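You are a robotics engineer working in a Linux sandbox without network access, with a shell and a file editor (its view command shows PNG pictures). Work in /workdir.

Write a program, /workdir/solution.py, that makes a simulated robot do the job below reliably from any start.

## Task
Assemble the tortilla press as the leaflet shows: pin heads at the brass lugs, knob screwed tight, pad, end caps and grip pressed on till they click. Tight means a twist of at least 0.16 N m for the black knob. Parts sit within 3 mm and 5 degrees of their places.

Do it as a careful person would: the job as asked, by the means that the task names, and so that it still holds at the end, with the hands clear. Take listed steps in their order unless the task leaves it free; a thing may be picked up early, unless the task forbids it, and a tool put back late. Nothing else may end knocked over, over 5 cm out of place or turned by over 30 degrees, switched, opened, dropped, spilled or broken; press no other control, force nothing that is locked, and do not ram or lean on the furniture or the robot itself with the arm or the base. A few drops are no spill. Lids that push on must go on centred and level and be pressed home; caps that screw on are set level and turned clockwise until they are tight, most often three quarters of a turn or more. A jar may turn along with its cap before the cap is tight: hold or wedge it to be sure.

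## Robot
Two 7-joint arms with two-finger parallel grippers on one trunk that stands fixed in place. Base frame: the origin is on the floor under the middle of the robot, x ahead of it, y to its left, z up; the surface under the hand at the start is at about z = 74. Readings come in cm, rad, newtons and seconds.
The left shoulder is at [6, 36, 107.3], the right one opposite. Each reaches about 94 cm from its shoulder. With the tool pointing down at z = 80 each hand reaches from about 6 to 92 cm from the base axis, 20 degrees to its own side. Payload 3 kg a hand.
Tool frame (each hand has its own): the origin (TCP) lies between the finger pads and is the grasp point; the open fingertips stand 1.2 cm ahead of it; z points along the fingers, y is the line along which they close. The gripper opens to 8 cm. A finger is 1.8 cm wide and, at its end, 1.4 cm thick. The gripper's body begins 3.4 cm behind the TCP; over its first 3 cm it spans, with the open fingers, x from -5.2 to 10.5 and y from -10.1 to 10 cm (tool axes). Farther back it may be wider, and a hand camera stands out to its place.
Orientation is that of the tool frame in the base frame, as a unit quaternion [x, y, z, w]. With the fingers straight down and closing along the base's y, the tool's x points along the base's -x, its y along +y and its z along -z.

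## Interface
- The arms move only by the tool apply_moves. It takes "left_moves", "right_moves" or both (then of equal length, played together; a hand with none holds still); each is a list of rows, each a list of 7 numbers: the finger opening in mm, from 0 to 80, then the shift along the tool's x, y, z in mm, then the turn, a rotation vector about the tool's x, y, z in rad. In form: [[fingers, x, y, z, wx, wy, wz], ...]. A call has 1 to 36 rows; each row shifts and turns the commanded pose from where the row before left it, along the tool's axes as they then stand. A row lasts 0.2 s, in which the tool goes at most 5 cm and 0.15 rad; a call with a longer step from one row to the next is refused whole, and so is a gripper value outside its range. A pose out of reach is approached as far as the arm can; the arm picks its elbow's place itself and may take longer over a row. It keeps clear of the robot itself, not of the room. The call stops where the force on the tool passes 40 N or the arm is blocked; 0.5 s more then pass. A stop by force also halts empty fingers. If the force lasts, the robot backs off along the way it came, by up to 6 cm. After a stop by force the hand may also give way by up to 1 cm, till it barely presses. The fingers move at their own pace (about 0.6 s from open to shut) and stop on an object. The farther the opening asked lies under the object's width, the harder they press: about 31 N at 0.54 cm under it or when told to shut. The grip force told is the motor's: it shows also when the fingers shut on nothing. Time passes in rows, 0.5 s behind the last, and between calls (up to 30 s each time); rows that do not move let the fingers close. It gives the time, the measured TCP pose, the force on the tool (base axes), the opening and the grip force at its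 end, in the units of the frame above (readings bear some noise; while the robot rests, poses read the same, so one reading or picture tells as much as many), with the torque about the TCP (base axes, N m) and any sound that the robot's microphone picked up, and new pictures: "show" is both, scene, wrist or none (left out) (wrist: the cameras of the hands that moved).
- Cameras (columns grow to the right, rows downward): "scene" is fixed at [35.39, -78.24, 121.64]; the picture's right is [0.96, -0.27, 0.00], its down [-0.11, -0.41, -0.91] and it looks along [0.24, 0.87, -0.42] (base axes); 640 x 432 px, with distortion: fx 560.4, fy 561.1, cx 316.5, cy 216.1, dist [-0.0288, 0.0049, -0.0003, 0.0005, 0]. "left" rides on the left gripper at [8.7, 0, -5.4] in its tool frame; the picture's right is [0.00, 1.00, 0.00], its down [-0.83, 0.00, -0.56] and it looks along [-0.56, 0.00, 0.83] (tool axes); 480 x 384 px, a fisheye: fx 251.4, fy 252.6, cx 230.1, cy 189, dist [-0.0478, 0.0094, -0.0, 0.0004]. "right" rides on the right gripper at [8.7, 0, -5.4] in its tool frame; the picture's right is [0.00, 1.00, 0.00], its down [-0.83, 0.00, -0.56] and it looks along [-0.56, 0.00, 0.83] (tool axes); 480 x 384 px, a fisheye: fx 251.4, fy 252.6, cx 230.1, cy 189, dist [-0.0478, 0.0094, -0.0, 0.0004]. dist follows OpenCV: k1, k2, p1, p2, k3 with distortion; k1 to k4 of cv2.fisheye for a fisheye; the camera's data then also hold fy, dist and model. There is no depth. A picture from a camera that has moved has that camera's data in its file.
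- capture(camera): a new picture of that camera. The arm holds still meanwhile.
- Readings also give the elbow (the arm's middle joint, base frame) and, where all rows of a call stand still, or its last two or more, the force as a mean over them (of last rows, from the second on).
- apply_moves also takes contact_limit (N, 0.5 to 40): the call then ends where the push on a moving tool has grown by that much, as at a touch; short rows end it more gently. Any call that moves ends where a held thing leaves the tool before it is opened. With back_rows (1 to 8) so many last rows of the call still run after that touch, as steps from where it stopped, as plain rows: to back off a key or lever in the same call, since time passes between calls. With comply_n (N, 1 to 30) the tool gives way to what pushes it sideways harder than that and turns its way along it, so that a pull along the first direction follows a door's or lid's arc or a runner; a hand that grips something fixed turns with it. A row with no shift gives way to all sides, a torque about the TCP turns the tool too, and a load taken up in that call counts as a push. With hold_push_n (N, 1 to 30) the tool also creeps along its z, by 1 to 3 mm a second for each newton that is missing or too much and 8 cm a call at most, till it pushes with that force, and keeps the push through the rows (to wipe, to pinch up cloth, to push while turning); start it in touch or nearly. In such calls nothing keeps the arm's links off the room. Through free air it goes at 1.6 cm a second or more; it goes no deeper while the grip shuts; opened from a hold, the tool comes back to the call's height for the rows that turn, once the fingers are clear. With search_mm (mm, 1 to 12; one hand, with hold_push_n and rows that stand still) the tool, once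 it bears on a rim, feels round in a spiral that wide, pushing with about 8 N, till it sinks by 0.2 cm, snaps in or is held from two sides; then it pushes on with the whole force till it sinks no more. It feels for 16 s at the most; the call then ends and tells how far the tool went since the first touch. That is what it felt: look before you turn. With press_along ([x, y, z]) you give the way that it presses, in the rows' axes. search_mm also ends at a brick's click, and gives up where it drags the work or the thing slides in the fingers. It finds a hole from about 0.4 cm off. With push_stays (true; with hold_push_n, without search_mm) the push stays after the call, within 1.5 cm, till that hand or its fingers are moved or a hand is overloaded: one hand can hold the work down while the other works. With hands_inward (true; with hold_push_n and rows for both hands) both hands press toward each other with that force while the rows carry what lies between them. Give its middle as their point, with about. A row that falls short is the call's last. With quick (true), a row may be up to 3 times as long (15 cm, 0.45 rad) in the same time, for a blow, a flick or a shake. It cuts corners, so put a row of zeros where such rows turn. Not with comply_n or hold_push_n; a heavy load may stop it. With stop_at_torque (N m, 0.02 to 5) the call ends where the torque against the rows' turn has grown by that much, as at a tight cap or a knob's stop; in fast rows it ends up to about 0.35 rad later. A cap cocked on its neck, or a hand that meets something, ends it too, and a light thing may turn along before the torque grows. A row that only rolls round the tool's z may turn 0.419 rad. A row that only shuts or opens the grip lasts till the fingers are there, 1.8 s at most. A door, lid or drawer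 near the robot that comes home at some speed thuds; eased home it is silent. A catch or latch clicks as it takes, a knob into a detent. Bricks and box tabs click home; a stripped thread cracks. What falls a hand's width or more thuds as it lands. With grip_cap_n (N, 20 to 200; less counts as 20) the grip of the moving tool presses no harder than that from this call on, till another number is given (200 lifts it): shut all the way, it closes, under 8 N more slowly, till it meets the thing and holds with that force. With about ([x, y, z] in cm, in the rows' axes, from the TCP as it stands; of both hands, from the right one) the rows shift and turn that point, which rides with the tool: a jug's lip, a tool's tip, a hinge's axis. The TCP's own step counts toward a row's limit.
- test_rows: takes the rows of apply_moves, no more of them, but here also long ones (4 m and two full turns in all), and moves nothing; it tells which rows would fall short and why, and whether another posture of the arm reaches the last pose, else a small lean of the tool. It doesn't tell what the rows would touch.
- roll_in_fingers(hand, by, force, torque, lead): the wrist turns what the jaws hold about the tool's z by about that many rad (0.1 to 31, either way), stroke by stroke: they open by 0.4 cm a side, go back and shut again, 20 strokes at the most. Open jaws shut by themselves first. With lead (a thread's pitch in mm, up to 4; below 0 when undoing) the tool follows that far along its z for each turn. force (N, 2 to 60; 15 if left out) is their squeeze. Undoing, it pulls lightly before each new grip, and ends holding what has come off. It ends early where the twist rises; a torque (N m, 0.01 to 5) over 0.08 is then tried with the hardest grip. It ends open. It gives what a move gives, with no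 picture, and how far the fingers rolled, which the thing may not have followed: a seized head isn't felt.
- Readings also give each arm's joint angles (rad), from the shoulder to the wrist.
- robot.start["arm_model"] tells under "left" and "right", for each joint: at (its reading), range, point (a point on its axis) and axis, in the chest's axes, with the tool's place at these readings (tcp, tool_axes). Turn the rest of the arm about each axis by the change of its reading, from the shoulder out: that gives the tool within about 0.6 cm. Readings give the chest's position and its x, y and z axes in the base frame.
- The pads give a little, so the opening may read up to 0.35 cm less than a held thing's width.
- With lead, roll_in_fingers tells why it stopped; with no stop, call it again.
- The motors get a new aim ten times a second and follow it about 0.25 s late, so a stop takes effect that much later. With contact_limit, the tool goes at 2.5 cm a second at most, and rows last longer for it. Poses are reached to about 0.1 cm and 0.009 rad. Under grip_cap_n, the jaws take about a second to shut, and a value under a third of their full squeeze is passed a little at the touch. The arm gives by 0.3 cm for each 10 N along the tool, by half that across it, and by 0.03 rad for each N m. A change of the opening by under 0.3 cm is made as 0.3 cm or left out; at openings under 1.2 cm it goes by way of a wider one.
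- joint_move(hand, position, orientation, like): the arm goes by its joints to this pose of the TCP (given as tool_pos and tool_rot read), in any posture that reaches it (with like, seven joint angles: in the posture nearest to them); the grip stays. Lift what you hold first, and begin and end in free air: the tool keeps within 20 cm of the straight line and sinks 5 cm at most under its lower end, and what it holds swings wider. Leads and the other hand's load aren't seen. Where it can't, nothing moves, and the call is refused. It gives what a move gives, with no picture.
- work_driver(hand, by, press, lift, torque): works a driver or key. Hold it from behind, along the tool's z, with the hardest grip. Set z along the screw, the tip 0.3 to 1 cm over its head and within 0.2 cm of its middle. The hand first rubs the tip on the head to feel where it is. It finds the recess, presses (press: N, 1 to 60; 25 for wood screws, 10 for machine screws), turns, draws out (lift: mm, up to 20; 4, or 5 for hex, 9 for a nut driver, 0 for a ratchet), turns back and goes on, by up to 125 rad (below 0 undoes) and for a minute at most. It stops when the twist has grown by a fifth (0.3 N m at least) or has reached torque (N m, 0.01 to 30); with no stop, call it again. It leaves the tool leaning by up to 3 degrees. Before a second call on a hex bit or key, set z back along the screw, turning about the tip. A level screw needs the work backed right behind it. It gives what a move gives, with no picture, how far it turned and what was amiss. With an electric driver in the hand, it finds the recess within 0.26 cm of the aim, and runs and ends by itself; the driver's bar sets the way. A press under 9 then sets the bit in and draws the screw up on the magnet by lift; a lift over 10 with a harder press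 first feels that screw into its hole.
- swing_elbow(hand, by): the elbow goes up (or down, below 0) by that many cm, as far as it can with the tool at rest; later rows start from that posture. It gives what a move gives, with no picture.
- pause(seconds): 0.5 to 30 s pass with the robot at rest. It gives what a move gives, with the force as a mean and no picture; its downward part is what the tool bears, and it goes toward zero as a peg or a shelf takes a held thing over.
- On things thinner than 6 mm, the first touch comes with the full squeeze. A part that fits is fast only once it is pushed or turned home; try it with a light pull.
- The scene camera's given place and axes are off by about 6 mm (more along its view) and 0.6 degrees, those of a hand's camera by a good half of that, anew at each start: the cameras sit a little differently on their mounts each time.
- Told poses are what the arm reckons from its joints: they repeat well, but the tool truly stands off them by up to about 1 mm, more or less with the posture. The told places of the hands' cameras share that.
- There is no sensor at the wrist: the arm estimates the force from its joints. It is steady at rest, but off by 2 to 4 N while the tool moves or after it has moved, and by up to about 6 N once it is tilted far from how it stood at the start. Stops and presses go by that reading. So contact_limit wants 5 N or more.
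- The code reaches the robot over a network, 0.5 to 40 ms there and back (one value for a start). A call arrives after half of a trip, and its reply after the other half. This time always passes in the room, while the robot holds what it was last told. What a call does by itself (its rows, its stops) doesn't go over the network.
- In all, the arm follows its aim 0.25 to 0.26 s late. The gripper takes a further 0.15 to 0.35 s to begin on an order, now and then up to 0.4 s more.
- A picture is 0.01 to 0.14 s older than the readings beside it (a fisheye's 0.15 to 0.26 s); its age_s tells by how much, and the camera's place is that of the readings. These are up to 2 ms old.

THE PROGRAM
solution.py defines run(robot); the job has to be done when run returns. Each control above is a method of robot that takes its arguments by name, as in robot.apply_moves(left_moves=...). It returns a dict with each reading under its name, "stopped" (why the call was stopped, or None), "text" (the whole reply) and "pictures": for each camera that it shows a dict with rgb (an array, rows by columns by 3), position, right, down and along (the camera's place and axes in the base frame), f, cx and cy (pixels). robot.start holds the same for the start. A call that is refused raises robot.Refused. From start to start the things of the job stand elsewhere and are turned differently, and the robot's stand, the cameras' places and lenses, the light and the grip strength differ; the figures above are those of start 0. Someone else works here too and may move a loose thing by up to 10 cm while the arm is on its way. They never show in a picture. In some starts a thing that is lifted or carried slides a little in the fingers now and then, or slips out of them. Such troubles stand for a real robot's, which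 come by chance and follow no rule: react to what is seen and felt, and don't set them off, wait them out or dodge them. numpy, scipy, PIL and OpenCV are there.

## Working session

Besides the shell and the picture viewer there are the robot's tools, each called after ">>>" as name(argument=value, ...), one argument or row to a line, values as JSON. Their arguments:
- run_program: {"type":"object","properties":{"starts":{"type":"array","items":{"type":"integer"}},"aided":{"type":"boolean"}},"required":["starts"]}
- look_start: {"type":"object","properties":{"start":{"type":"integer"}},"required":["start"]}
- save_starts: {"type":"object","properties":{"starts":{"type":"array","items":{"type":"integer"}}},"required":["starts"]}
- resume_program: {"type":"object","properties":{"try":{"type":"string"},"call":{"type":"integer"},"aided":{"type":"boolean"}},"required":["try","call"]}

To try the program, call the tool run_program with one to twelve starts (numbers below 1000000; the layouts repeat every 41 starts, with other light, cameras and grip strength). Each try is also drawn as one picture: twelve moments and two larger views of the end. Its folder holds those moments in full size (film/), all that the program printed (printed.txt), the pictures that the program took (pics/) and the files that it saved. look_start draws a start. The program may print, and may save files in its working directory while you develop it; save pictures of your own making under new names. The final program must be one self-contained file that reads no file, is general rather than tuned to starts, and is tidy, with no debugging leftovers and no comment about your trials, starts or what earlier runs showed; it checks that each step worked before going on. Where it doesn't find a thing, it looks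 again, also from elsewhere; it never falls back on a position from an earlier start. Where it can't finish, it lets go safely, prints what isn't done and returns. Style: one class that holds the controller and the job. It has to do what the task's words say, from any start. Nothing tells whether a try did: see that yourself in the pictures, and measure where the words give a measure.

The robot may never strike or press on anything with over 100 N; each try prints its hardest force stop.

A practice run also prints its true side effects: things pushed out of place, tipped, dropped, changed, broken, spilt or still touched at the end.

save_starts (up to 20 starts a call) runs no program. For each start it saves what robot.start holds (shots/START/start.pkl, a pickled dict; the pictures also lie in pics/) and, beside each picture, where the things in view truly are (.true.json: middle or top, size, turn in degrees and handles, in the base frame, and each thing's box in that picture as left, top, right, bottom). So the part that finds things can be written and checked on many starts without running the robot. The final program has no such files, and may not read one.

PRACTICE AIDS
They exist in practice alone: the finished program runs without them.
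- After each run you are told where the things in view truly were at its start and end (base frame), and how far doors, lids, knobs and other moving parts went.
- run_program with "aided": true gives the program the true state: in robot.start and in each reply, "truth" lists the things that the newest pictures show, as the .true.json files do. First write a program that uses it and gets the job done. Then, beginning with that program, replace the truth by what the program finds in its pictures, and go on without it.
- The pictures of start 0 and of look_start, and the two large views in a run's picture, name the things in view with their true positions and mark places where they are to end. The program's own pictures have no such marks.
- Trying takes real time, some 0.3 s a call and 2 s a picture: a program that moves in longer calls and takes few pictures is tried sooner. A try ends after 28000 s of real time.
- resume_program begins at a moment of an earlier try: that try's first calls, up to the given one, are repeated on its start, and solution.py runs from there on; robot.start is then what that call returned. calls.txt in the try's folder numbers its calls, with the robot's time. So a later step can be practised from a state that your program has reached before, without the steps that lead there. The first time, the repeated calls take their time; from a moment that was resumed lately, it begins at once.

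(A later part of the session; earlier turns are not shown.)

```bash
cd /workdir; cat src/b_seeing.py
```

```text
# ---------------------------------------------------------------- seeing

# How far a part may be from its guessed pose: cm along, then degrees about, three axes.
LYING, STANDING = (1, 1, 0.002, 0.01, 0.01, 8), (0.4, 0.4, 0.002, 0.01, 0.01, 0.6)
SWINGING, HELD = (0.2, 0.2, 0.05, 0.3, 0.3, 1.5), (0.03, 0.05, 0.3, 1, 3, 0.5)
# The share of its edges by which a part counts as found: a small one, one on its seat, a big one.
SEEN, SHOWING, GLIMPSED = 0.36, 0.3, 0.25


def make_view(picture, camera, screens, hand):
    """A hand camera's picture, ready for measuring. screens are the (shape, pose) pairs that stand in its way."""
    rgb = picture["rgb"].astype(np.float32)
    red, green, blue = cv2.split(np.log(cv2.GaussianBlur(rgb, (0, 0), 0.8) + 6))
    return SimpleNamespace(
        camera=camera, focal=np.array([picture["f"], picture["fy"]]), bend=[*picture["dist"][::-1], 1],
        centre=np.array([picture["cx"], picture["cy"]]), tints=cv2.merge([green, red - green, green - blue]),
        tones=cv2.GaussianBlur(np.sqrt(rgb + 8) * 16, (0, 0), 0.6), screens=list(screens), hand=hand, flows={})


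def project(view, pose, points):
    """The pixels of points that are given in the frame pose."""
    points = carry(inv(view.camera) @ pose, points)
    radius = np.hypot(points[..., :1], points[..., 1:2]) + 1e-9
    angle = np.arctan2(radius, points[..., 2:])
    return points[..., :2] * angle * np.polyval(view.bend, angle ** 2) / radius * view.focal + view.centre


def in_frame(view, pixels):
    """Which pixels lie in the lens's circle and clear of the gripper's body."""
    offset = pixels - view.centre
    return ((norm(offset, axis=-1) < 232) & (offset[..., 1] < 168 - offset[..., 0] ** 2 / 1000)
            & (pixels.min(-1) > 5) & (pixels[..., 0] < view.tones.shape[1] - 6))


def sample(image, pixels, how=cv2.INTER_LINEAR):
    return cv2.remap(image, pixels.astype(np.float32), None, how)


def cover(view, bodies, margin):
    """A mask of the pixels that the placed shapes take up."""
    mask = np.zeros(view.tones.shape[:2], np.uint8)
    for shape, pose in bodies:
        pixels = project(view, pose, shape.points).clip(-2000, 2000).astype(np.int32)
        for solid in range(len(shape.planes)):
            cv2.fillConvexPoly(mask, cv2.convexHull(pixels[shape.owner == solid]), 1)
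    return cv2.dilate(mask, np.ones((2 * margin + 1,) * 2, np.uint8))


def outline(view, shape, pose, others=()):
    """The edge points of a placed shape that a view shows, with their pixels, normals and weights."""
    eye = carry(inv(pose), view.camera[:3, 3])
    ray = unit(eye - shape.points)
    front, back = (ray * shape.front).sum(1), (ray * shape.back).sum(1)
    rim = front * back < 0
    index = np.flatnonzero(rim | (shape.crease & (np.minimum(front, back) > 0.15)))
    index = index[in_frame(view, project(view, pose, shape.points[index]))]
    index = index[~hidden(shape, shape.points[index], eye, shape.owner[index])]
    for other, other_pose in [*view.screens, *others]:
        relative = inv(other_pose) @ pose
        index = index[~hidden(other, carry(relative, shape.points[index]), carry(relative, eye), grow=0.06)]
    points = shape.points[index]
    pixels = project(view, pose, points)
    stroke = project(view, pose, points + shape.tangent[index] * shape.length[index, None]) - pixels
    return SimpleNamespace(points=points, pixels=pixels, normals=unit(stroke[:, ::-1] * [-1, 1]),
                           weights=norm(stroke, axis=1) * np.where(rim[index], 1, 0.5))


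def agreement(view, pixels, normals, blur):
    """From -1 to 1: how clearly the picture has an edge with these normals at these pixels."""
    if blur not in view.flows:
        smooth = cv2.GaussianBlur(view.tones, (0, 0), blur)
        across, down = cv2.Sobel(smooth, -1, 1, 0), cv2.Sobel(smooth, -1, 0, 1)
        xx, yy, xy = (across * across).sum(2), (down * down).sum(2), (across * down).sum(2)
        view.flows[blur] = cv2.merge([xx - yy, 2 * xy]) / (xx + yy + 6 * np.median(xx + yy))[..., None]
    doubled = np.column_stack([normals[:, 0] ** 2 - normals[:, 1] ** 2, 2 * normals.prod(1)])
    return (sample(view.flows[blur], pixels) * doubled).sum(-1)


def snap(view, edge, reach):
    """How far along its normal each edge point finds the picture's edge, and how clear that is."""
    steps = np.arange(-reach - 1, reach + 1.1, 0.5)
    line = edge.pixels[:, None] + steps[:, None] * edge.normals[:, None]
    beside = edge.normals[:, None, ::-1] * [-1, 1]
    profile = sum(sample(view.tones, line + k * beside, cv2.INTER_CUBIC) for k in (-1, 0, 1))
    slope = norm(profile[:, 2:] - profile[:, :-2], axis=2)
    before, here, after, steps = slope[:, :-2], slope[:, 1:-1], slope[:, 2:], steps[2:-2]
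    merit = ((here >= before) & (here > after)) * np.sqrt(here) * np.exp(-(steps / reach) ** 2)
    best = np.arange(len(merit)), merit.argmax(1)
    offset = steps[best[1]] + (before - after)[best] / np.minimum((before - 2 * here + after)[best], -1e-3) / 4
    found = edge.pixels + offset[:, None] * edge.normals
    return offset, agreement(view, found[None], edge.normals, 0.7)[0].clip(0) * (merit[best] > 0)


def adjust(views, shape, place, spread, others=(), reaches=(6, 4, 3, 2, 2)):
    """Finds the values that lay a shape's edges on the pictures. place(values, k) is the shape's pose
    in view k; spread tells how far each value may plausibly lie from 0."""
    values, prior = np.zeros(len(spread)), np.diag(1 / np.square(spread))
    for reach in reaches:
        slopes, misses, weights = [np.zeros((0, len(spread)))], [[]], [[]]
        for k, view in enumerate(views):
            edge = outline(view, shape, place(values, k), others)
            if len(edge.points):
                offset, clarity = snap(view, edge, reach)
                moved = [project(view, place(values + step, k), edge.points) for step in np.eye(len(values)) * 1e-4]
                slopes.append(((np.array(moved) - edge.pixels) * edge.normals).sum(2).T / 1e-4)
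                misses.append(offset)
                weights.append(clarity * edge.weights / 12)
        slopes, misses, weights = np.vstack(slopes), np.concatenate(misses), np.concatenate(weights)
        change = np.zeros(len(values))
        for _ in range(5):
            trusted = slopes.T * weights / (1 + ((misses - slopes @ change) * 4 / reach) ** 2)
            change = np.linalg.solve(trusted @ slopes + prior, trusted @ misses - prior @ values)
        values += change
    return values


def judge(views, shape, pose, others=()):
    """A fit: the pose, the share of its edges that the pictures show, and the evidence for it."""
    found = length = 0.0
    for view in views:
        edge = outline(view, shape, pose, others)
        if len(edge.points):
            offset, clarity = snap(view, edge, 2)
            found += edge.weights @ (clarity * np.exp(-offset ** 2 / 3))
            length += edge.weights.sum()
    return SimpleNamespace(pose=pose, share=found / (length + 15), evidence=found - 0.3 * length)


def refine(views, shape, pose, spread, pivot=None, others=()):
    """The fit near a pose. spread refers to the frame pivot, or else to the room's axes at the shape's middle."""
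    pivot = shift(*carry(pose, shape.centre)) if pivot is None else pivot
    inner = inv(pivot) @ pose
    values = adjust(views, shape, lambda values, k: pivot @ twist(values) @ inner,
                    np.r_[spread[:3], np.radians(spread[3:])], others)
    return judge(views, shape, pivot @ twist(values) @ inner, others)


def refit(views, shape, pose, rivals, spread, pivot=None, others=()):
    """The fit near a pose, unless one near a rival pose is clearly better."""
    same, *moved = (refine(views, shape, start, spread, pivot, others) for start in (pose, *rivals))
    best = max(moved, key=lambda fit: fit.share)
    return best if best.share > max(1.2 * same.share, GLIMPSED) else same


def search(views, shape, poses, moves, others=()):
    """Each pose shifted by that of the moves which suits the pictures best; the most promising first."""
    results = []
    for pose in poses:
        total, length = np.zeros(len(moves)), 15.0
        for view in views:
            edge = outline(view, shape, pose, others)
            if len(edge.points):
                slopes = np.array([project(view, shift(*step) @ pose, edge.points) - edge.pixels for step in np.eye(3) / 2])
                blur = np.clip(round(0.2 * np.median(norm(slopes, axis=2).max(0)), 0), 1, 2)
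                total += agreement(view, edge.pixels + np.tensordot(moves * 2, slopes, 1), edge.normals, blur) @ edge.weights
                length += edge.weights.sum()
        results.append((total.max() / length, shift(*moves[total.argmax()]) @ pose))
    return [pose for _, pose in sorted(results, key=lambda result: -result[0])]


def lattice(reach, step, axes=np.eye(3)[:2]):
    """Shifts on a grid that some axes span."""
    ticks = np.arange(-round(reach / step), round(reach / step) + 1) * step
    return np.array(list(product(ticks, repeat=len(axes)))) @ axes


def fit_mount(picture, tool, hand):
    """How a camera truly sits in its tool's frame, judged by where it shows the open fingers."""
    told = np.eye(4)
    told[:3] = np.column_stack([picture[key] for key in ("right", "down", "along", "position")])
    views = [make_view(picture, inv(tool) @ told, [], hand)]
    rough = search(views, FINGER_EDGES, [UPRIGHT], lattice(1.3, 0.1, np.diag([1, 0.7, 1.1])))[0]
    fit = refine(views, FINGER_EDGES, rough, (0.3, 0.3, 0.3, 0.25, 0.25, 0.25), views[0].camera)
    return SimpleNamespace(pose=inv(fit.pose) @ views[0].camera, share=fit.share)


def spots(views, kind, frame, half, step, bodies=()):
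    """The likeliest places for a kind of part in the plane of a frame, by its colour and size from above."""
    grid = np.stack(np.meshgrid(*(np.arange(-h, h, step) for h in half), [0], indexing="ij"), -1)[:, :, 0]
    total, weight = np.zeros((2, *grid.shape[:2]))
    for view in views:
        pixels = project(view, frame, grid)
        clear = in_frame(view, pixels) & (sample(cover(view, [*view.screens, *bodies], 2), pixels, cv2.INTER_NEAREST) == 0)
        if clear.any():
            tint = sample(view.tints, pixels) @ kind.colour
            nearness = clear * (30 / norm(carry(frame, grid) - view.camera[:3, 3], axis=-1)) ** 6
            total += nearness * (tint - np.median(tint[clear]))
            weight += nearness
    known, top = (weight > 0).astype(np.float32), (total / (weight + 1e-9)).astype(np.float32)
    length, width = kind.outline
    band = np.clip(width / 2, 0.8, 2.5)
    ticks = step * np.arange(-(count := int((np.hypot(length, width) / 2 + band) / step)), count + 1)
    offsets = np.stack(np.meshgrid(ticks, ticks, [0], indexing="ij"), -1)[:, :, 0]
    best = np.full(top.shape, -9.0)
    for yaw in np.linspace(0, 180, 1 + int(min(2 * (length - width) / band, 45)), endpoint=False):
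        u, v, _ = carry(turn(Z, -yaw), offsets).transpose(2, 0, 1)
        past_end, past_side = np.abs(u) - length / 2, np.abs(v) - width / 2
        outside = np.hypot(u, v) - width / 2 if length == width else np.maximum(past_end, past_side)
        sector = np.where(past_end > past_side, u > 0, 2 + (v > 0))
        zones = [(outside <= 0) & (outside > -2 * band)] + [(outside > 0) & (outside < band) & (sector == k) for k in range(4)]
        amounts, shares = (np.array([cv2.filter2D(image, -1, zone / zone.sum(), borderType=cv2.BORDER_CONSTANT) for zone in zones])
                           for image in (top, known))
        means = amounts / np.maximum(shares, 0.3)
        best = np.maximum(best, (means[0] - (means[1:].max(0) + means[1:].mean(0)) / 2) * shares[0].clip(0, 0.6) / 0.6)
    size = 2 * int(min(max(width, 0.4 * length), 10) / step / 2 + 2) + 1
    peaks = [tuple(peak) for peak in np.argwhere(best == cv2.dilate(best, np.ones((size, size))))]
    return sorted(((best[peak], carry(frame, grid[peak])) for peak in peaks), key=lambda spot: -spot[0])


def settle(views, kind, point, ground, others=()):
    """The best fit of a part that lies about at a point, among all its ways to lie and turn."""
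    shape, starts = kind.shape, []
    eye = min((view.camera[:3, 3] for view in views), key=lambda eye: norm(eye - point))
    for rest, yaw in product(kind.rests, np.linspace(0, 360, int(max(18, 8 * min(shape.radius, 15))), endpoint=False)):
        lying = shift(z=ground) @ turn(Z, yaw) @ rest
        centre = carry(lying, shape.centre)
        starts.append(shift(*(eye + (point - eye) * (centre - eye)[Z] / (point - eye)[Z] - centre)) @ lying)
    reach = 1.1 + 0.12 * min(shape.radius, 15)
    likely = search(views, shape, starts, lattice(reach, reach / 7), others)
    fits = [refine(views, shape, pose, LYING, others=others) for pose in likely[:12 if shape.radius < 5 else 4]]
    return max(fits, key=lambda fit: fit.evidence)
```

```bash
cd /workdir; cat src/c_planning.py
```

```text
# ---------------------------------------------------------------- reach and room

SIDE = {"left": 1, "right": -1}
OTHER = {"left": "right", "right": "left"}
SHOULDER = {hand: np.array([6.0, 36.0 * side, 107.3]) for hand, side in SIDE.items()}
PARK = {hand: shift(38, 36 * side, 103) @ DOWN for hand, side in SIDE.items()}
FLIPS = np.array([DOWN, turn(Z, 180) @ DOWN])
GAPE = 1.5                               # how much wider than a part the fingers come down on it
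TOO_HARD = 10.0                          # the effort of a pose that can't be had


def arm_line(hand, tools):
    """From the shoulder to the wrist."""
    return tools[..., :3, 3] - 21 * tools[..., :3, 2] - SHOULDER[hand]


def bearing(hand, tools):
    line = arm_line(hand, tools)
    return np.degrees(np.arctan2(line[..., 1], line[..., 0]))


def wrist_roll(hand, tools):
    """The last joint's turn from the middle of its range."""
    return (heading(tools) - bearing(hand, tools) + 45 * SIDE[hand] + 180) % 360 - 180


def posture(hand, tool):
    """Joint angles to aim at: the elbow up, and never farther out than the shoulder."""
    across = -SIDE[hand] * np.radians(bearing(hand, tool))
    swing = max(across, 0) * np.clip((norm(arm_line(hand, tool)) - 40) / 15, 0, 1)
    return [swing, 0, across - swing, 2, 0, 0.6, np.radians(SIDE[hand] * wrist_roll(hand, tool) - 45)]


def berth(hand, tools, others):
    """How far the other hand stays from this arm, seen from above; below 0 where they cross."""
    own, other = tools[..., :2, 3] - SHOULDER[hand][:2], others[..., :2, 3] - SHOULDER[hand][:2]
    way = unit(own)
    aside = SIDE[hand] * (way[..., 1] * other[..., 0] - way[..., 0] * other[..., 1])
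    beyond = ((other - own) * way).sum(-1)
    return np.where(beyond > 0, np.hypot(aside, beyond), aside)


def hand_balls(opening):
    """(x, y, z, radius) of balls that stand for the gripper, its camera, its fingers and the wrist."""
    return np.array([(0, y, -5.9, 2.5) for y in np.linspace(-7.6, 7.6, 5)] + [(-3, 0, -6.6, 2.4), (8.4, 0, -6.3, 2.4)]
                    + [(0, side * (opening / 2 + out), z, 1.1) for side in (-1, 1) for out, z in ((0.7, 0.1), (2.2, -2.2))]
                    + [(0, 0, -14, 5.5), (-8.8, 0, -21, 7)])


def price(*strains):
    """Turns strains, 0 at ease and 1 at a limit, into an effort."""
    strain = np.max(np.broadcast_arrays(0, *strains), axis=0)
    return np.where(strain > 1, TOO_HARD + 2 * strain, strain ** 2)


def effort(hand, tools, board, others=None):
    """How near tool poses come to the arm's limits, to the other arm and to the leaflet, which leans away
    behind the board."""
    others = PARK[OTHER[hand]] if others is None else others
    reach = norm(arm_line(hand, tools), axis=-1)
    between = np.minimum(berth(hand, tools, others), berth(OTHER[hand], others, tools))
    balls = carry(inv(board) @ tools, hand_balls(0)[:7, :3])
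    overhang = (balls[..., X] - 0.45 * balls[..., Z]).max(-1) - BOARD_HALF[X]
    roll = np.abs(wrist_roll(hand, tools))
    return price((reach - 72) / 7, (38 - reach) / 8, (roll - 120) / 32, roll / 600, (19 - between) / 5, (overhang + 2) / 2.5)


def within_reach(hand, tool):
    """A pose like this upright one that the arm takes with ease."""
    line = tool[:2, 3] - SHOULDER[hand][:2]
    tool = shift(*line * (np.clip(norm(line), 34, 75) / norm(line) - 1)) @ tool
    roll = wrist_roll(hand, tool)
    return tool @ turn(Z, roll - np.clip(roll, -145, 145))


def posts_at(posts, pose):
    """Posts in the parent frame of a pose; the pose may be tipped over."""
    tops = carry(pose, posts[:, [0, 1, 3]])[:, Z] + posts[:, 2] * norm(pose[Z, :2])
    return np.column_stack([carry(pose, posts[:, [0, 1, 3]] * [1, 1, 0.5])[:, :2], posts[:, 2], tops])


def crowding(tools, opening, posts):
    """The effort of keeping the hand clear of posts."""
    balls = hand_balls(opening)
    centres, gaps = carry(tools, balls[:, :3]), np.inf
    for x, y, radius, top in posts:
        aside, above = np.hypot(centres[..., X] - x, centres[..., Y] - y) - radius, centres[..., Z] - top
        gaps = np.minimum(gaps, np.hypot(aside.clip(0), above.clip(0)) + np.maximum(aside, above).clip(None, 0))
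    return price((1.2 - (gaps - balls[:, 3]).min(-1)) / 1.1)


def elbow_room(own, poses, posts):
    """The least gap, seen from above, between a part's posts at these poses and other posts."""
    centres, gaps = carry(poses, own[:, :3] * [1, 1, 0]), np.inf
    for x, y, radius, _ in posts:
        gaps = np.minimum(gaps, np.hypot(centres[..., X] - x, centres[..., Y] - y) - radius)
    return (gaps - own[:, 2]).min(-1)


def inset(board, points):
    """How far points lie inside the board's edge."""
    return (BOARD_HALF - np.abs(carry(inv(board), points)[..., :2])).min(-1)


def taking(kind, poses, board, posts, frames=UPRIGHT):
    """The efforts [..., hand, grasp] of picking a part up at these poses. The posts are given in frames."""
    tools = poses[..., None, :, :] @ kind.grasps
    cramped = crowding(inv(frames)[..., None, :, :] @ tools, kind.width + GAPE, posts)
    return np.stack([effort(hand, tools, board) + cramped for hand in SIDE], -2)


def seating(step, presses, board):
    """The efforts [..., hand, grasp] of doing a step on the press at these poses."""
    ends = [presses[..., None, :, :] @ (step.seat @ shift(*-step.way * back) @ step.kind.grasps) for back in (0, step.entry + 1.5)]
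    efforts = []
    for hand in SIDE:
        efforts.append(np.maximum(*(effort(hand, tools, board) for tools in ends)))
        if step.name == "grip":
            stops = presses[..., None, :, :] @ (BACKSTOP @ FLIPS)
            efforts[-1] += effort(OTHER[hand], stops, board, ends[0][..., :1, :, :]).min(-1, keepdims=True)
    return np.stack(efforts, -2) + (0 if step.kind.even else np.array([0, 0.3]))


def pairing(kind, take, seat):
    """The efforts [..., hand, grasp] of taking a part and seating it with that same hold."""
    return take + (seat.min(-1, keepdims=True) if kind.even else seat)


def job_effort(presses, board, loose):
    """The effort of all steps with the base at these poses; a part may be put down on the way and taken anew."""
    own = np.vstack([KINDS["base"].posts] + [posts_at(step.kind.posts, step.seat) for step in STEPS if step.way[Z]])
    total, waiting = 0.0, list(loose)
    for step in STEPS:
        seat = seating(step, presses, board)
        part = next((part for part in waiting if part.name == step.name), None)
        if part is None:
            total += seat.min((-1, -2))
            continue
        waiting = [other for other in waiting if other is not part]
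        take = taking(step.kind, level(part.pose), board, own, presses)
        handover = 4.0 if step.name == "lid" else 1.2
        total += np.minimum(pairing(step.kind, take, seat).min((-1, -2)), take.min((-1, -2)) + seat.min((-1, -2)) + handover)
    return total


def plan_drag(press, board, loose, posts):
    """The best way to move the base, if any is worth it: a hand lifts one pair of lugs a little, swings the base
    about the far foot, pulls or pushes it along and swings it again. Gives the hand, its grasp and the poses."""
    angles, lengths, own = np.arange(7) * 15, np.arange(9) * 2.0, KINDS["base"].posts
    pulls = np.array([[shift(sign * length) for length in lengths] for sign in (1, -1)])
    least, plan = job_effort(press, board, loose), None
    for lug in (SHORT, TALL):
        foot = shift(-lug[X, 3])
        swings = np.array([[foot @ turn(Z, sign * angle) @ inv(foot) for angle in angles] for sign in (1, -1)])
        poses = press @ swings[:, :, None, None, None, None] @ pulls[:, :, None, None] @ swings
        _, first, _, pull, _, second = np.indices(poses.shape[:-2])
        footing, room = inset(board, (poses @ foot)[..., :3, 3]), elbow_room(own, poses, posts)
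        barred = (room < min(2.0, room.flat[0] - 0.1)) | (footing < np.where(first + second, 1.0, min(1.0, footing.flat[0])))
        standing = ~barred & (inset(board, carry(poses, [(-LUG, 0, 0), (LUG, 0, 0)])).min(-1) > 1.5)
        totals = np.full(barred.shape, np.inf)
        totals[standing] = job_effort(poses[standing], board, loose) + (2.5 + 0.08 * (first + pull + second))[standing]
        for hand, grasp in product(SIDE, shift(lug[X, 3], 0, lug[Z, 3] - 1.5) @ FLIPS):
            efforts = effort(hand, poses @ grasp, board) + TOO_HARD * barred
            worst = np.maximum(np.maximum(np.maximum.accumulate(efforts[:, :, :1, :1, :1, :1], 1),
                                          np.maximum.accumulate(efforts[..., :1, :1], 3)), np.maximum.accumulate(efforts, 5))
            costs = np.where(worst < TOO_HARD, totals + worst, np.inf)
            if costs.min() < least:
                a, i, b, j, c, k = np.unravel_index(costs.argmin(), costs.shape)
                least, plan = costs.min(), (hand, grasp, [*poses[a, :i, 0, 0, 0, 0], *poses[a, i, b, :j, 0, 0],
                                                          *poses[a, i, b, j, c, :k + 1]])
    return plan
```

```bash
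cd /workdir; sed -n 1,330p src/d_job.py
```

```text
# ---------------------------------------------------------------- the robot at work

TRIES = 8                                # how often a step is begun before the job is given up
SQUEEZED = 7.35                          # the fingers' opening over a pin's head and its clicked cap


class PressAssembly:
    """Moves the arms, keeps track of the parts and does the job."""

    def __init__(self, robot):
        self.robot, self.reading = robot, robot.start
        self.aim = {hand: self.tool(hand) for hand in SIDE}
        self.fingers = dict.fromkeys(SIDE, 8.0)
        self.mount = {hand: fit_mount(self.reading["pictures"][hand], self.tool(hand), hand) for hand in SIDE}
        self.board = self.press = self.held = None
        self.loose, self.fitted, self.cradles = [], [], []
        self.clicks = 0

    # ------------------------------------------------------------ moving

    def tool(self, hand):
        turned = Rotation.from_quat(self.reading[f"{hand}_tool_rot"]).as_rotvec()
        return twist(np.r_[self.reading[f"{hand}_tool_pos"], turned])

    def opening(self, hand):
        return self.reading[f"{hand}_opening"]

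    def holds(self, hand):
        return self.held is not None and self.held.hand == hand

    def command(self, control, **arguments):
        try:
            self.reading = getattr(self.robot, control)(**arguments)
        except self.robot.Refused as refusal:
            raise RuntimeError("the robot refused a move") from refusal
        self.clicks += "snap" in self.reading["text"]

    def take_note(self, hand, aim, may_touch=False):
        """Keeps track of the commanded pose after a move, and raises what went wrong in it."""
        lag, stop = untwist(inv(aim) @ self.tool(hand)), self.reading["stopped"]
        on_aim = not stop and norm(lag[:3]) < 0.15 and norm(lag[3:]) < 0.01
        self.aim[hand] = aim @ twist(0.3 * lag) if on_aim else self.tool(hand)
        if "left the tool" in self.reading["text"]:
            self.lose_hold()
            raise RuntimeError("a part slipped out of the fingers")
        if "out of reach" in self.reading["text"] or (stop and not may_touch):
            raise RuntimeError(f"the {hand} arm was held up")
        return bool(stop)

    def drive(self, hand, path, pace=4.5, **options):
        """Moves the tool through poses, at most pace cm a row. Tells whether it ended at a touch."""
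        poses = [self.aim[hand]]
        for goal in path:
            start, way = poses[-1], untwist(inv(poses[-1]) @ goal)
            count = int(max(norm(way[:3]) / pace, norm(way[3:]) / 0.12)) + 1
            poses += [start @ twist(way * (k + 1) / count) for k in range(count)]
        for first in range(0, len(poses) - 1, 36):
            leg = poses[first:first + 37]
            rows = [np.r_[self.fingers[hand], untwist(inv(a) @ b)] for a, b in zip(leg, leg[1:])]
            rows = np.round(rows * np.repeat([10, 1], [4, 3]), 6).tolist()
            self.command("apply_moves", **{f"{hand}_moves": rows}, **options)
            if self.take_note(hand, leg[-1], may_touch=bool(options)):
                return True
        return False

    def set_fingers(self, hand, opening):
        self.fingers[hand] = min(opening, 8.0)
        self.drive(hand, [self.aim[hand]] * 2)
        return self.opening(hand)

    def home_in(self, hand, goal):
        """Works off what friction in the joints leaves of a move."""
        self.drive(hand, [goal], 1.0)
        for _ in range(4):
            if norm((self.tool(hand) - goal)[:3, 3]) > 0.07:
                self.aim[hand] = self.tool(hand)
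                self.drive(hand, [goal])

    def travel(self, hand, goal, alone=True):
        """Goes to a pose over the top of all things. Long ways are taken by the joints, which keeps the elbow in."""
        if alone and apart(self.aim[OTHER[hand]], PARK[OTHER[hand]]) > 2:
            self.travel(OTHER[hand], PARK[OTHER[hand]], alone=False)
        start = self.aim[hand]
        load = carry(self.held.hold, self.held.part.kind.shape.corners) if self.holds(hand) else np.array([(0, 0, 1.5)])
        far = apart(start, goal) > 12 or norm(untwist(inv(start) @ goal)[3:]) > 0.5
        height = BOARD + 9.6 + 2 * far + max(-(load @ pose[Z, :3]).min() for pose in (start, goal))
        up, over = (shift(z=max(height - pose[Z, 3], 0)) @ pose for pose in (start, goal))
        if far:
            self.drive(hand, [up], 3.0)
            self.command("joint_move", hand=hand, position=over[:3, 3].tolist(), like=posture(hand, over),
                         orientation=Rotation.from_matrix(over[:3, :3]).as_quat().tolist())
            self.take_note(hand, over)
        self.drive(hand, [goal] if far else [up, over, goal], 3.0)

    def rise(self, hand):
        self.drive(hand, [shift(z=4) @ self.aim[hand]], 1.2)

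    def easiest(self, tools, opening):
        """The hand, and the index among these tool poses, that is the least trouble."""
        efforts = np.array([effort(hand, tools, self.board) for hand in SIDE]) + crowding(tools, opening, self.posts())
        which, index = np.unravel_index(efforts.argmin(), efforts.shape)
        return list(SIDE)[which], index

    # ------------------------------------------------------------ looking

    def bodies(self, but=None):
        """The shapes and poses of the known things that aren't in a hand."""
        return [(part.kind.shape, part.pose) for part in [self.press, *self.loose] if part and part is not but]

    def posts(self, but=None):
        parts = [part for part in [self.press, *self.loose] if part is not but]
        return np.vstack([np.zeros((0, 4)), *(posts_at(part.kind.posts, part.pose) for part in parts), *self.cradles])

    def view(self, hand):
        picture, tool = self.reading["pictures"][hand], self.tool(hand)
        if self.opening(hand) > 7.95 and self.mount[hand].share < 0.75:
            self.mount[hand] = max(self.mount[hand], fit_mount(picture, tool, hand), key=lambda fit: fit.share)
        return make_view(picture, tool @ self.mount[hand].pose, [(finger_shape(self.opening(hand)), tool)], hand)

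    def look(self, hand):
        """A picture with the arm at rest. It also tells how a held part now sits in the fingers."""
        self.drive(hand, [self.aim[hand]] * 3, show="wrist")
        view = self.view(hand)
        if self.holds(hand):
            self.sense_hold(view)
            view.screens.append((self.held.part.kind.shape, self.tool(hand) @ self.held.hold))
        return view

    def sense_hold(self, view):
        """A held part may sink between the fingers, or tilt."""
        tool, shape, others = self.tool(view.hand), self.held.part.kind.shape, self.bodies()
        tilted = [tool @ turn(Y, pitch) @ self.held.hold for pitch in range(-12, 13, 2)]
        slid = search([view], shape, tilted, lattice(1.2, 0.06, tool[:3, [Z]].T), others)
        fit = refit([view], shape, tool @ self.held.hold, slid[:2], HELD, tool, others)
        if fit.share > SEEN:
            self.held.hold = inv(tool) @ fit.pose

    def look_from(self, hand, tool):
        if not self.holds(hand):
            self.fingers[hand] = 8.0
        self.travel(hand, within_reach(hand, tool))
        return self.look(hand)

    def look_around(self, pose, height):
        """Two pictures of a place from a height over the board, along and against its x axis."""
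        hand = self.held.hand if self.held else "left" if pose[Y, 3] > 0 else "right"
        over = shift(z=BOARD + height - pose[Z, 3]) @ level(pose)
        tools = sorted(over @ FLIPS, key=lambda tool: abs(wrist_roll(hand, tool) - wrist_roll(hand, self.aim[hand])))
        return [self.look_from(hand, tool) for tool in tools]

    def find(self, kind, views, frame, half, count=1, but=None):
        """Up to count fits of a kind of part within half of a frame on the board, the surest first."""
        others, fits, small = self.bodies(but), [], kind.shape.radius < 8
        frame = shift(z=BOARD - frame[Z, 3] + min(carry(kind.rests[0], kind.shape.centre)[Z], 2.4)) @ frame
        likely = [(strength, point) for strength, point in spots(views, kind, frame, half, 0.25 if small else 0.45, others)
                  if inset(self.board, point) > min(kind.shape.radius - 10, 0)
                  and carry(inv(self.board), point)[X] < BOARD_HALF[X] + 1]
        for strength, point in likely[:count + 2]:
            showing = sorted((view for view in views if in_frame(view, project(view, UPRIGHT, point))),
                             key=lambda view: norm(view.camera[:3, 3] - point))
            if strength > 0.4 and showing:
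                nearest = [view for view in showing if view.hand == showing[0].hand][:2]
                fit = settle(nearest, kind, point, BOARD if inset(self.board, point) > 0 else TABLE, others)
                if fit.share > (SEEN if small else GLIMPSED):
                    fits.append((fit.share * min(strength, 1.3), fit))
        return [fit for _, fit in sorted(fits, key=lambda pair: -pair[0])[:count]]

    def find_board(self):
        """Finds the board in the first pictures, or else from other places."""
        kind, views = KINDS["board"], [self.view(hand) for hand in SIDE]
        for ahead in (42, 58, None):
            likely = spots(views, kind, shift(60, 0, BOARD), (40, 70), 1.0)[:2]
            fit = max((settle(views, kind, point, BOARD) for _, point in likely), key=lambda fit: fit.evidence)
            if fit.share > GLIMPSED:
                self.board = shift(*fit.pose[:2, 3], BOARD) @ turn(Z, (heading(fit.pose) + 90) % 180 - 90)
                return views
            if ahead:
                views += [self.look_from(hand, shift(ahead, 18 * side, 106) @ DOWN) for hand, side in SIDE.items()]
        raise RuntimeError("the board is nowhere to be seen")

    def survey(self, views=()):
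        """Finds the press and the parts still to be fitted; while any is missing it looks from more places."""
        views, wanted = list(views), [step.name for step in STEPS[len(self.fitted) + bool(self.held):]]
        kinds = {"press": self.press_kind(), **{name: kind for name, kind in KINDS.items() if name in wanted}}
        for ahead, yaw in ((-10, 0), (2, 0), (-4, 80), (-4, -80)):
            views += [self.look_from(hand, self.board @ shift(ahead, aside, 19) @ turn(Z, yaw) @ DOWN)
                      for hand, aside in (("left", 3), ("left", 29), ("right", -22))]
            self.press, self.loose = None, []
            for name in sorted(kinds, key=lambda name: -np.prod(kinds[name].outline)):
                for fit in self.find(kinds[name], views, self.board, BOARD_HALF + 8, max(wanted.count(name), 1)):
                    part = SimpleNamespace(name=name, kind=kinds[name], pose=fit.pose)
                    self.press, self.loose = (part, self.loose) if name == "press" else (self.press, [*self.loose, part])
            if self.press and len(self.loose) == len(wanted):
                break
        if not self.press:
            raise RuntimeError("the base is nowhere to be seen")

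    def hunt(self, part, views):
        """The likeliest pose of a part that may have been pushed a little."""
        centre = shift(*part.pose[:3, 3])
        turned = [centre @ turn(Z, yaw) @ inv(centre) @ part.pose for yaw in (0, -2, 2, -4, 4)]
        return search(views, part.kind.shape, turned, lattice(1.2, 0.2), self.bodies(part))[0]

    def track(self, part, views):
        """Refits a loose part that is about where it was."""
        fit = refit(views, part.kind.shape, part.pose, [self.hunt(part, views)], LYING, others=self.bodies(part))
        if fit.share < SEEN:
            raise RuntimeError(f"the {part.name} isn't where it was")
        part.pose = fit.pose

    def locate(self, part):
        """Takes a close look at a loose part, following it if it has been moved."""
        for _ in range(3):
            middle = shift(*carry(part.pose, part.kind.shape.centre) - part.pose[:3, 3]) @ part.pose
            views = self.look_around(middle, 10 + part.kind.shape.radius / 2)
            fits = self.find(part.kind, views, level(middle), (14, 14), but=part)
            if not fits:
                break
            part.pose = fits[0].pose
            if norm(carry(part.pose, part.kind.shape.centre)[:2] - middle[:2, 3]) < 2.5:
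                return
        self.survey()
        raise RuntimeError(f"the {part.name} had to be searched for")

    # ------------------------------------------------------------ the press so far

    def press_kind(self):
        """The base with all that is fitted to it, as one kind of part."""
        parts = [(KINDS["base"], UPRIGHT)] + [(part.kind, part.place) for part in self.fitted]
        solids = [carry(place, solid) for of, place in parts for solid in of.shape.solids]
        posts = np.vstack([posts_at(of.posts, place) for of, place in parts])
        return kind(make_shape(solids, KINDS["base"].shape.rings), RED if self.fitted else STEEL, (16, 16), posts,
                    [(0, 0, 0)])

    def seat(self, step):
        """Where a step's part belongs in the base's frame, given how its host now lies."""
        host = next((part for part in self.fitted if part.name == step.host), None)
        return host.place @ inv(host.step.seat) @ step.seat if host else step.seat

    def misfit(self, part):
        """A fitted part's shift and turn from its seat, in its own axes."""
        return untwist(inv(self.seat(part.step)) @ part.place)

    def track_press(self, views):
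        """Refits the base by its lugs, and then the lid and the lever, which have some play."""
        press = self.press
        others = [(DISC, press.pose)] + [(part.kind.shape, press.pose @ part.place) for part in self.fitted]
        fit = refit(views, LUGS, press.pose, [self.hunt(press, views)], STANDING, others=others)
        if fit.share < SEEN:
            raise RuntimeError("the press isn't where it was")
        press.pose = fit.pose
        for part in self.fitted:
            if part.name in PLAY:
                self.measure(part, views)

    def measure(self, part, views):
        """Refits a fitted part, which may have swung about its hinge or stand off its seat. Tells whether it shows."""
        pose, shape, hinge = self.press.pose @ part.place, part.kind.shape, self.press.pose @ part.step.joint
        others = [(KINDS["base"].shape, self.press.pose)] + [
            (other.kind.shape, self.press.pose @ other.place) for other in self.fitted if other is not part]
        if part.name in PLAY:
            swung = [hinge @ turn(Z, yaw) @ inv(hinge) @ pose for yaw in np.arange(-4, 4.1, 0.5)]
            rivals = search(views, shape, swung, lattice(0.6, 0.15, pose[:3, [X]].T), others)
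            fit = refit(views, shape, pose, rivals[:1], SWINGING, hinge, others)
        else:
            seat = self.press.pose @ self.seat(part.step)
            rivals = [seat @ shift(*-part.step.way * back) for back in np.arange(-0.6, 2, 0.3)]
            fit = refit(views, shape, pose, rivals, [*0.06 + 0.17 * np.abs(part.step.way), 1, 1, 1], pose, others)
        if fit.share > SHOWING:
            moved = inv(self.press.pose) @ fit.pose @ inv(part.place)
            for other in self.fitted:
                if other is part or other.step.host == part.name:
                    other.place = moved @ other.place
            self.press.kind = self.press_kind()
        return fit.share > SHOWING

    def inspect(self, part):
        """Looks at the press from both sides and refits it. Tells whether a fitted part shows on it."""
        views = self.look_around(self.press.pose @ shift(part.step.joint[X, 3] / 2) @ turn(Z, 90), 16)
        self.track_press(views)
        return self.measure(part, views)

    # ------------------------------------------------------------ handling

    def close_on(self, hand, tool, width):
        """Comes down from over a grasp and shuts the fingers on something so wide."""
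        self.home_in(hand, tool @ shift(z=-3))
        if self.drive(hand, [tool], 0.4, contact_limit=9) and norm((self.tool(hand) - tool)[:3, 3]) > 0.4:
            raise RuntimeError("the fingers met something on the way down")
        if abs(self.set_fingers(hand, 0) - width) > 0.35:
            raise RuntimeError("the fingers didn't close on the part")

    def grasp(self, hand, part, grasp, width):
        """Takes hold of a part after a last look at it. Gives its pose in the tool's frame."""
        self.fingers[hand] = min(width + GAPE, 8.0)
        self.travel(hand, part.pose @ grasp @ shift(z=-7.5))
        self.track(part, [self.look(hand)])
        self.close_on(hand, part.pose @ grasp, width)
        slack = untwist(inv(self.tool(hand)) @ part.pose @ grasp) * [1, 0, 1, 0, 1, 0]
        return twist(slack) @ inv(grasp)

    def pick(self, hand, part, kind, index):
        hold = self.grasp(hand, part, kind.grasps[index], kind.width)
        self.held = SimpleNamespace(part=part, hand=hand, hold=hold)
        self.loose = [other for other in self.loose if other is not part]
        self.rise(hand)

    def lose_hold(self):
        """Notes that the held part is loose again, about where the hand is."""
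        if self.held:
            self.held.part.pose = self.tool(self.held.hand) @ self.held.hold
            self.loose.insert(0, self.held.part)
            self.held = None

    def let_go(self, hand, gap=0.9):
        """Opens the fingers and lifts them clear; if they still cling to something, it wriggles them free."""
        if self.holds(hand):
            self.lose_hold()
        low = self.aim[hand]
        for _ in range(3):
            self.set_fingers(hand, self.opening(hand) + gap)
            if not self.drive(hand, [shift(z=3.5) @ low], 0.4, contact_limit=7):
                return
            self.drive(hand, [low, low @ turn(Z, 4), low @ turn(Z, -4), low], 0.4)
        raise RuntimeError("the fingers cling to a part")

    def put_down(self, pose):
        """Sets the held part down on the board, turned as in pose."""
```

```bash
cd /workdir; sed -n 331,660p src/d_job.py
```

```text
        hand, held = self.held.hand, self.held
        pose = shift(z=BOARD - carry(pose, held.part.kind.shape.corners)[:, Z].min()) @ pose
        self.travel(hand, shift(z=3) @ pose @ inv(held.hold))
        self.look(hand)
        self.drive(hand, [shift(z=-0.3) @ pose @ inv(held.hold)], 0.2, contact_limit=6)
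        self.let_go(hand)

    def free_places(self, part):
        """Poses of a part all over the board, and the effort that crowding and distance add to each."""
        lying = shift(*-part.pose[:2, 3], -carry(part.pose, part.kind.shape.corners)[:, Z].min()) @ part.pose
        frames = np.array([self.board @ shift(u, v) for u in range(-14, 13, 2) for v in range(-34, 35, 2)])
        frames = (frames[:, None] @ np.array([turn(Z, yaw) for yaw in range(0, 360, 20)])).reshape(-1, 4, 4)
        own = posts_at(part.kind.posts, lying)
        room = elbow_room(own, frames, self.posts(part))
        edge = (inset(self.board, carry(frames, own[:, :3] * [1, 1, 0])) - own[:, 2]).min(-1)
        efforts = price((4 - room) / 2.5, (4 - edge) / 3.5) + norm(frames[:, :2, 3] - part.pose[:2, 3], axis=1) / 100
        return (frames @ lying)[efforts < TOO_HARD], efforts[efforts < TOO_HARD]

    def move_aside(self, part, kind, sequel):
        """Carries a part to the free place from which the sequel, a function of its pose, is easiest."""
        places, efforts = self.free_places(part)
        carrying = sum(taking(kind, poses, self.board, self.posts(part)) for poses in (part.pose, places))
        totals = carrying + (efforts + sequel(places))[:, None, None]
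        if not totals.size or totals.min() > TOO_HARD:
            raise RuntimeError(f"no hand can take the {part.name} where it lies")
        place, which, index = np.unravel_index(totals.argmin(), totals.shape)
        self.pick(list(SIDE)[which], part, kind, index)
        self.put_down(places[place])

    def set_aside(self):
        """Puts the held part down on a free place."""
        held = self.held
        held.part.pose = level(self.tool(held.hand) @ held.hold)
        places, efforts = self.free_places(held.part)
        tools = places @ inv(held.hold)
        efforts += effort(held.hand, tools, self.board) + crowding(tools, 5.0, self.posts())
        self.put_down(places[efforts.argmin()])

    def tip_over(self, part):
        """Gives a part that lies wrong a quarter turn: the hand takes it leaning one way and sets it down leaning
        the other. It first brings it to a place where its top faces the arm."""
        top = part.pose[:3, Z if part.pose[Z, Z] > -0.7 else Y]
        frame = shift(*carry(part.pose, part.kind.shape.centre)) @ turn(Z, np.degrees(np.arctan2(top[Y], top[X])))
        corners = carry(inv(frame) @ part.pose, part.kind.shape.corners)
        hub = inv(part.pose) @ frame @ shift(0.3, 0, max(corners[:, Z].min() + 1.7, corners[:, Z].max() - 1.6))
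        leans = hub @ np.array([turn(Y, 45), turn(Y, -27)]) @ DOWN
        upright, leaning = (SimpleNamespace(grasps=grasps, width=np.ptp(corners[:, Y])) for grasps in (hub @ FLIPS, leans))

        def tipping(poses):
            facing = [np.abs(wrist_roll(hand, poses @ hub @ DOWN) + 115 * side) for hand, side in SIDE.items()]
            return taking(leaning, poses, self.board, self.posts(part)).sum(-1) + price(np.stack(facing, -1) / 35)
        if inset(self.board, frame[:3, 3]) < 3 or tipping(part.pose).min() > 3:
            self.move_aside(part, upright, lambda poses: tipping(poses).min(-1))
        else:
            self.pick(list(SIDE)[tipping(part.pose).argmin()], part, leaning, 0)
            self.put_down(part.pose @ leans[1] @ inv(leans[0]))

    def take(self, step):
        """Ends holding a step's part in a way that lets the hand fit it."""
        kind = step.kind
        for _ in range(7):
            if all(part.name != step.name for part in self.loose):
                self.survey()
            part = next((part for part in self.loose if part.name == step.name), None)
            if part is None:
                raise RuntimeError(f"the {step.name} is nowhere to be seen")
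            self.locate(part)
            seat = seating(step, self.press.pose, self.board)

            def direct(poses):
                return pairing(kind, taking(kind, poses, self.board, self.posts(part)), seat)
            if part.pose[Z, Z] < 0.9:
                self.tip_over(part)
            elif direct(part.pose).min() > TOO_HARD:
                self.move_aside(part, kind, lambda poses: direct(poses).min((-1, -2)))
            else:
                which, index = np.unravel_index(direct(part.pose).argmin(), seat.shape)
                self.pick(list(SIDE)[which], part, kind, index)
                if kind.even:
                    self.held.hold = self.held.hold @ kind.grasps[index] @ inv(kind.grasps[seat[which].argmin()])
                return
        raise RuntimeError(f"the {step.name} can't be brought into a fit position")

    def place_base(self):
        """Drags the base to where both arms can reach all of its joints."""
        for _ in range(4):
            plan = plan_drag(self.press.pose, self.board, self.loose, self.posts(self.press))
            if plan is None:
                return
            hand, grasp, poses = plan
            before = self.press.pose
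            self.grasp(hand, self.press, grasp, 2 * LUG_SIDE)
            poses = [self.press.pose @ inv(before) @ pose for pose in poses]
            lifts = [0.9 if inset(self.board, carry(pose, (-grasp[X, 3], 0, 0))) > 0 else 0.25 for pose in poses]
            path = [shift(z=lift) @ pose @ grasp for lift, pose in zip(lifts, poses)]
            snagged = self.drive(hand, path, 0.8, contact_limit=25)
            self.drive(hand, [shift(z=-lifts[-1]) @ self.aim[hand]], 0.2, contact_limit=20)
            self.press.pose = level(self.tool(hand) @ inv(grasp))
            self.press.pose[Z, 3] = BOARD
            self.let_go(hand, 2.0)
            self.locate(self.press)
            if snagged:
                self.survey()

    # ------------------------------------------------------------ fitting

    def seat_tool(self, step, back):
        """The tool's pose that puts the held part back cm short of its seat."""
        return self.press.pose @ self.seat(step) @ shift(*-step.way * back) @ inv(self.held.hold)

    def short_by(self, step):
        part = self.tool(self.held.hand) @ self.held.hold
        return -(inv(self.press.pose @ self.seat(step)) @ part)[:3, 3] @ step.way

    def line_up(self, step):
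        """Brings the held part before its joint, looking at both from above and from close by."""
        hand = self.held.hand
        if step.name == "lid":
            tool = self.seat_tool(step, 7)
        else:
            joint = carry(self.press.pose, step.joint[:3, 3])
            over = shift(*joint[:2], max(joint[Z] + 8, BOARD + 12.5)) @ turn(Z, heading(self.seat_tool(step, 0) @ DOWN))
            sides = [within_reach(hand, over @ shift(y=aside) @ DOWN) for aside in (-5, 5)]
            tool = min(sides, key=lambda tool: apart(tool, self.press.pose) - 2 * apart(tool, over))
        views = [self.look_from(hand, tool)]
        self.track_press(views)
        self.travel(hand, shift(z=3.5) @ self.seat_tool(step, step.entry + 1.2))
        if self.drive(hand, [self.seat_tool(step, step.entry + 1.2)], 0.5, contact_limit=9):
            raise RuntimeError(f"the {step.name} met something on its way")
        self.track_press([*views, self.look(hand)])
        self.home_in(hand, self.seat_tool(step, step.entry + 0.3))

    def lower(self, step):
        """Lowers the lid or the lever between its lugs, swaying it so that it finds the gap."""
        hand, backs = self.held.hand, np.linspace(step.entry + 0.2, step.entry - 0.6, 33)
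        path = [self.seat_tool(step, back) @ shift(y=0.2 * np.sin(k * np.pi / 4)) for k, back in enumerate(backs)]
        self.drive(hand, path)
        self.drive(hand, [self.seat_tool(step, -0.5)], 0.12, contact_limit=7)

    def push_on(self, step):
        """Presses the pad onto the rib, or the knob onto its stud, feeling for the way in."""
        hand = self.held.hand
        self.drive(hand, [self.aim[hand]] * 3, hold_push_n=28 if step.name == "pad" else 8, search_mm=3)

    def slide_in(self, step):
        """Pushes a pin, a cap or the grip along its axis in stages, till it meets something."""
        hand = self.held.hand
        for back in [*np.arange(step.entry - 1.0, 0.8, -1.5), -0.1]:
            if self.drive(hand, [self.seat_tool(step, back)], 0.12, contact_limit=6):
                return

    def fit(self, step):
        """Puts the held part on its seat; backs off if it doesn't get there."""
        self.line_up(step)
        hand, part, clicks = self.held.hand, self.held.part, self.clicks
        (self.lower if step.name in PLAY else self.push_on if step.way[Z] else self.slide_in)(step)
        if step.name == "grip" and self.short_by(step) < step.entry - 1:
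            self.press_grip(step)
        if self.clicks == clicks and self.short_by(step) > 0.4:
            self.drive(hand, [self.seat_tool(step, step.entry + 1.2)], 0.4)
            raise RuntimeError(f"the {step.name} didn't go in")
        self.held, part.step, part.place, part.fast = None, step, self.seat(step), self.clicks > clicks
        self.fitted.append(part)
        self.press.kind = self.press_kind()
        self.let_go(hand)

    def press_grip(self, step):
        """Presses the grip home while the other hand backs the press."""
        hand = self.held.hand
        helper, stops = OTHER[hand], self.press.pose @ BACKSTOP @ FLIPS
        stop = stops[effort(helper, stops, self.board, self.tool(hand)).argmin()]
        clear = shift(*self.press.pose[:3, X] * 0.7) @ stop
        self.fingers[helper] = 1.5
        self.travel(helper, shift(z=4) @ clear, alone=False)
        self.drive(helper, [clear, stop], 0.3, contact_limit=7)
        self.drive(hand, [self.seat_tool(step, -1.5)], 0.06, contact_limit=30)
        self.drive(helper, [clear, shift(z=5) @ clear], 1.0)

    def reach_for(self, part, grasps, opening):
        """Brings the best hand over a fitted part and refits that. Gives the hand and its grasp."""
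        hand, index = self.easiest(self.press.pose @ part.place @ grasps, opening)
        self.fingers[hand] = opening
        self.travel(hand, self.press.pose @ part.place @ grasps[index] @ shift(z=-7.5))
        views = [self.look(hand)]
        self.track_press(views)
        for seen in self.fitted[-2:] if part.name == "cap" else [part]:
            self.measure(seen, views)
        return hand, grasps[index]

    def set_right(self, part, grasps):
        """Pinches a fitted part where it belongs, which centres it, and slides it along its length to its seat."""
        hand, grasp = self.reach_for(part, grasps, part.kind.width + 2.4)
        seat, along = self.press.pose @ part.step.seat, self.misfit(part)[X]
        self.close_on(hand, seat @ shift(along) @ grasp, part.kind.width)
        self.drive(hand, [seat @ grasp], 0.1, contact_limit=9)
        part.place = part.step.seat
        self.let_go(hand)

    def straighten(self):
        """Swings the lid and the lever back onto the base's centre line."""
        for part in self.fitted:
            for _ in range(4 if part.name in PLAY else 0):
                handle = PLAY[part.name]
                if norm((carry(part.place, handle) - carry(part.step.seat, handle))[:2] * [0.7, 1]) < 0.13:
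                    break
                before = part.place
                self.set_right(part, shift(*handle) @ FLIPS)
                for other in self.fitted:
                    if other.step.host == part.name:
                        other.place = part.place @ inv(before) @ other.place
                self.inspect(part)

    def click_cap(self, cap):
        """Squeezes the pin's head and the cap together between the fingers."""
        pin, clicks = self.fitted[-2], self.clicks
        hand, grasp = self.reach_for(cap, inv(cap.step.seat) @ cap.step.joint @ shift(0, 0.6, 0.2) @ FLIPS, 8.0)
        middle = (carry(pin.place, (-1.1, 0, 0))[Y] + carry(cap.place, (-0.9, 0, 0))[Y]) / 2
        tool = self.press.pose @ shift(y=middle - 0.6) @ cap.step.seat @ grasp
        self.home_in(hand, tool @ shift(z=-2.3))
        if self.drive(hand, [tool], 0.15, contact_limit=6):
            raise RuntimeError("a finger landed on the pin's head or on the cap")
        squeezed = self.set_fingers(hand, 0)
        cap.fast = self.clicks > clicks or abs(squeezed - SQUEEZED) < 0.12
        self.let_go(hand)

    def screw_knob(self, knob):
        """Rolls the knob down its stud until the twist shows that it is tight."""
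        hand, grasp = self.reach_for(knob, knob.kind.grasps, knob.kind.width + GAPE)
        tool = self.press.pose @ knob.place @ grasp
        self.close_on(hand, tool, knob.kind.width)
        for _ in range(9):
            self.command("roll_in_fingers", hand=hand, by=9, force=20, torque=0.25, lead=1)
            self.aim[hand], self.fingers[hand] = self.tool(hand), self.opening(hand)
            knob.fast = "rose to the torque" in self.reading["text"]
            if knob.fast:
                break
            self.drive(hand, [shift(z=(self.tool(hand) - tool)[Z, 3]) @ tool])
        self.rise(hand)

    def secure(self, part):
        """Checks the part that was fitted last, and makes it fast."""
        if not self.inspect(part) and not part.fast and part.name != "pin":
            part.pose = self.press.pose @ self.fitted.pop().place
            self.loose.insert(0, part)
            self.press.kind = self.press_kind()
            raise RuntimeError(f"the {part.name} isn't on its seat")
        if part.name == "pin" and self.misfit(part)[X] < -0.25:
            self.set_right(part, part.kind.grasps)
        if part.name in ("cap", "knob") and not part.fast:
            (self.click_cap if part.name == "cap" else self.screw_knob)(part)
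            self.inspect(part)
        if part.name in ("cap", "knob", "pad", "grip") and not part.fast:
            raise RuntimeError(f"the {part.name} isn't fast")
        self.straighten()

    def do_step(self, index):
        if len(self.fitted) <= index:
            if not self.held:
                self.take(STEPS[index])
            self.fit(STEPS[index])
        self.secure(self.fitted[index])

    # ------------------------------------------------------------ the job

    def clear_hands(self):
        """Frees the hands that hold no part and lifts both clear."""
        for hand in SIDE:
            if self.fingers[hand] == 0 and (not self.holds(hand) or self.opening(hand) < 0.8):
                self.let_go(hand)
            if self.aim[hand][Z, 3] < BOARD + 10:
                self.rise(hand)

    def recover(self, attempt):
        """After a setback: clears the hands and looks where the press now is. A part in hand that blocks the view,
        or that has failed again and again, is put down to be taken anew."""
        self.clear_hands()
        if self.held and (self.held.part.name == "lid" or attempt % 3 == 0):
            self.set_aside()
        if self.press:
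            self.locate(self.press)

    def persist(self, action, *arguments):
        for attempt in range(TRIES):
            try:
                if attempt:
                    self.recover(attempt)
                return action(*arguments)
            except RuntimeError:
                if attempt == TRIES - 1:
                    raise

    def withdraw(self):
        """Puts down what is held and takes both hands away."""
        self.clear_hands()
        if self.held:
            self.set_aside()
        for hand in SIDE:
            self.travel(hand, PARK[hand], alone=False)

    def run(self):
        done = 0
        try:
            self.persist(self.survey, self.find_board())
            self.cradles = [posts_at(CRADLE, part.pose) for part in self.loose if part.name == "pin"]
            self.persist(self.place_base)
            for done in range(len(STEPS)):
                self.persist(self.do_step, done)
            print("The press is assembled.")
        except RuntimeError as setback:
            print(f"Stopped, as {setback}. Not done: {', '.join(step.name for step in STEPS[done:])}.")
        for _ in range(3):
            try:
                return self.withdraw()
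            except RuntimeError as setback:
                print(f"The hands aren't clear yet, as {setback}.")


def run(robot):
    PressAssembly(robot).run()
```

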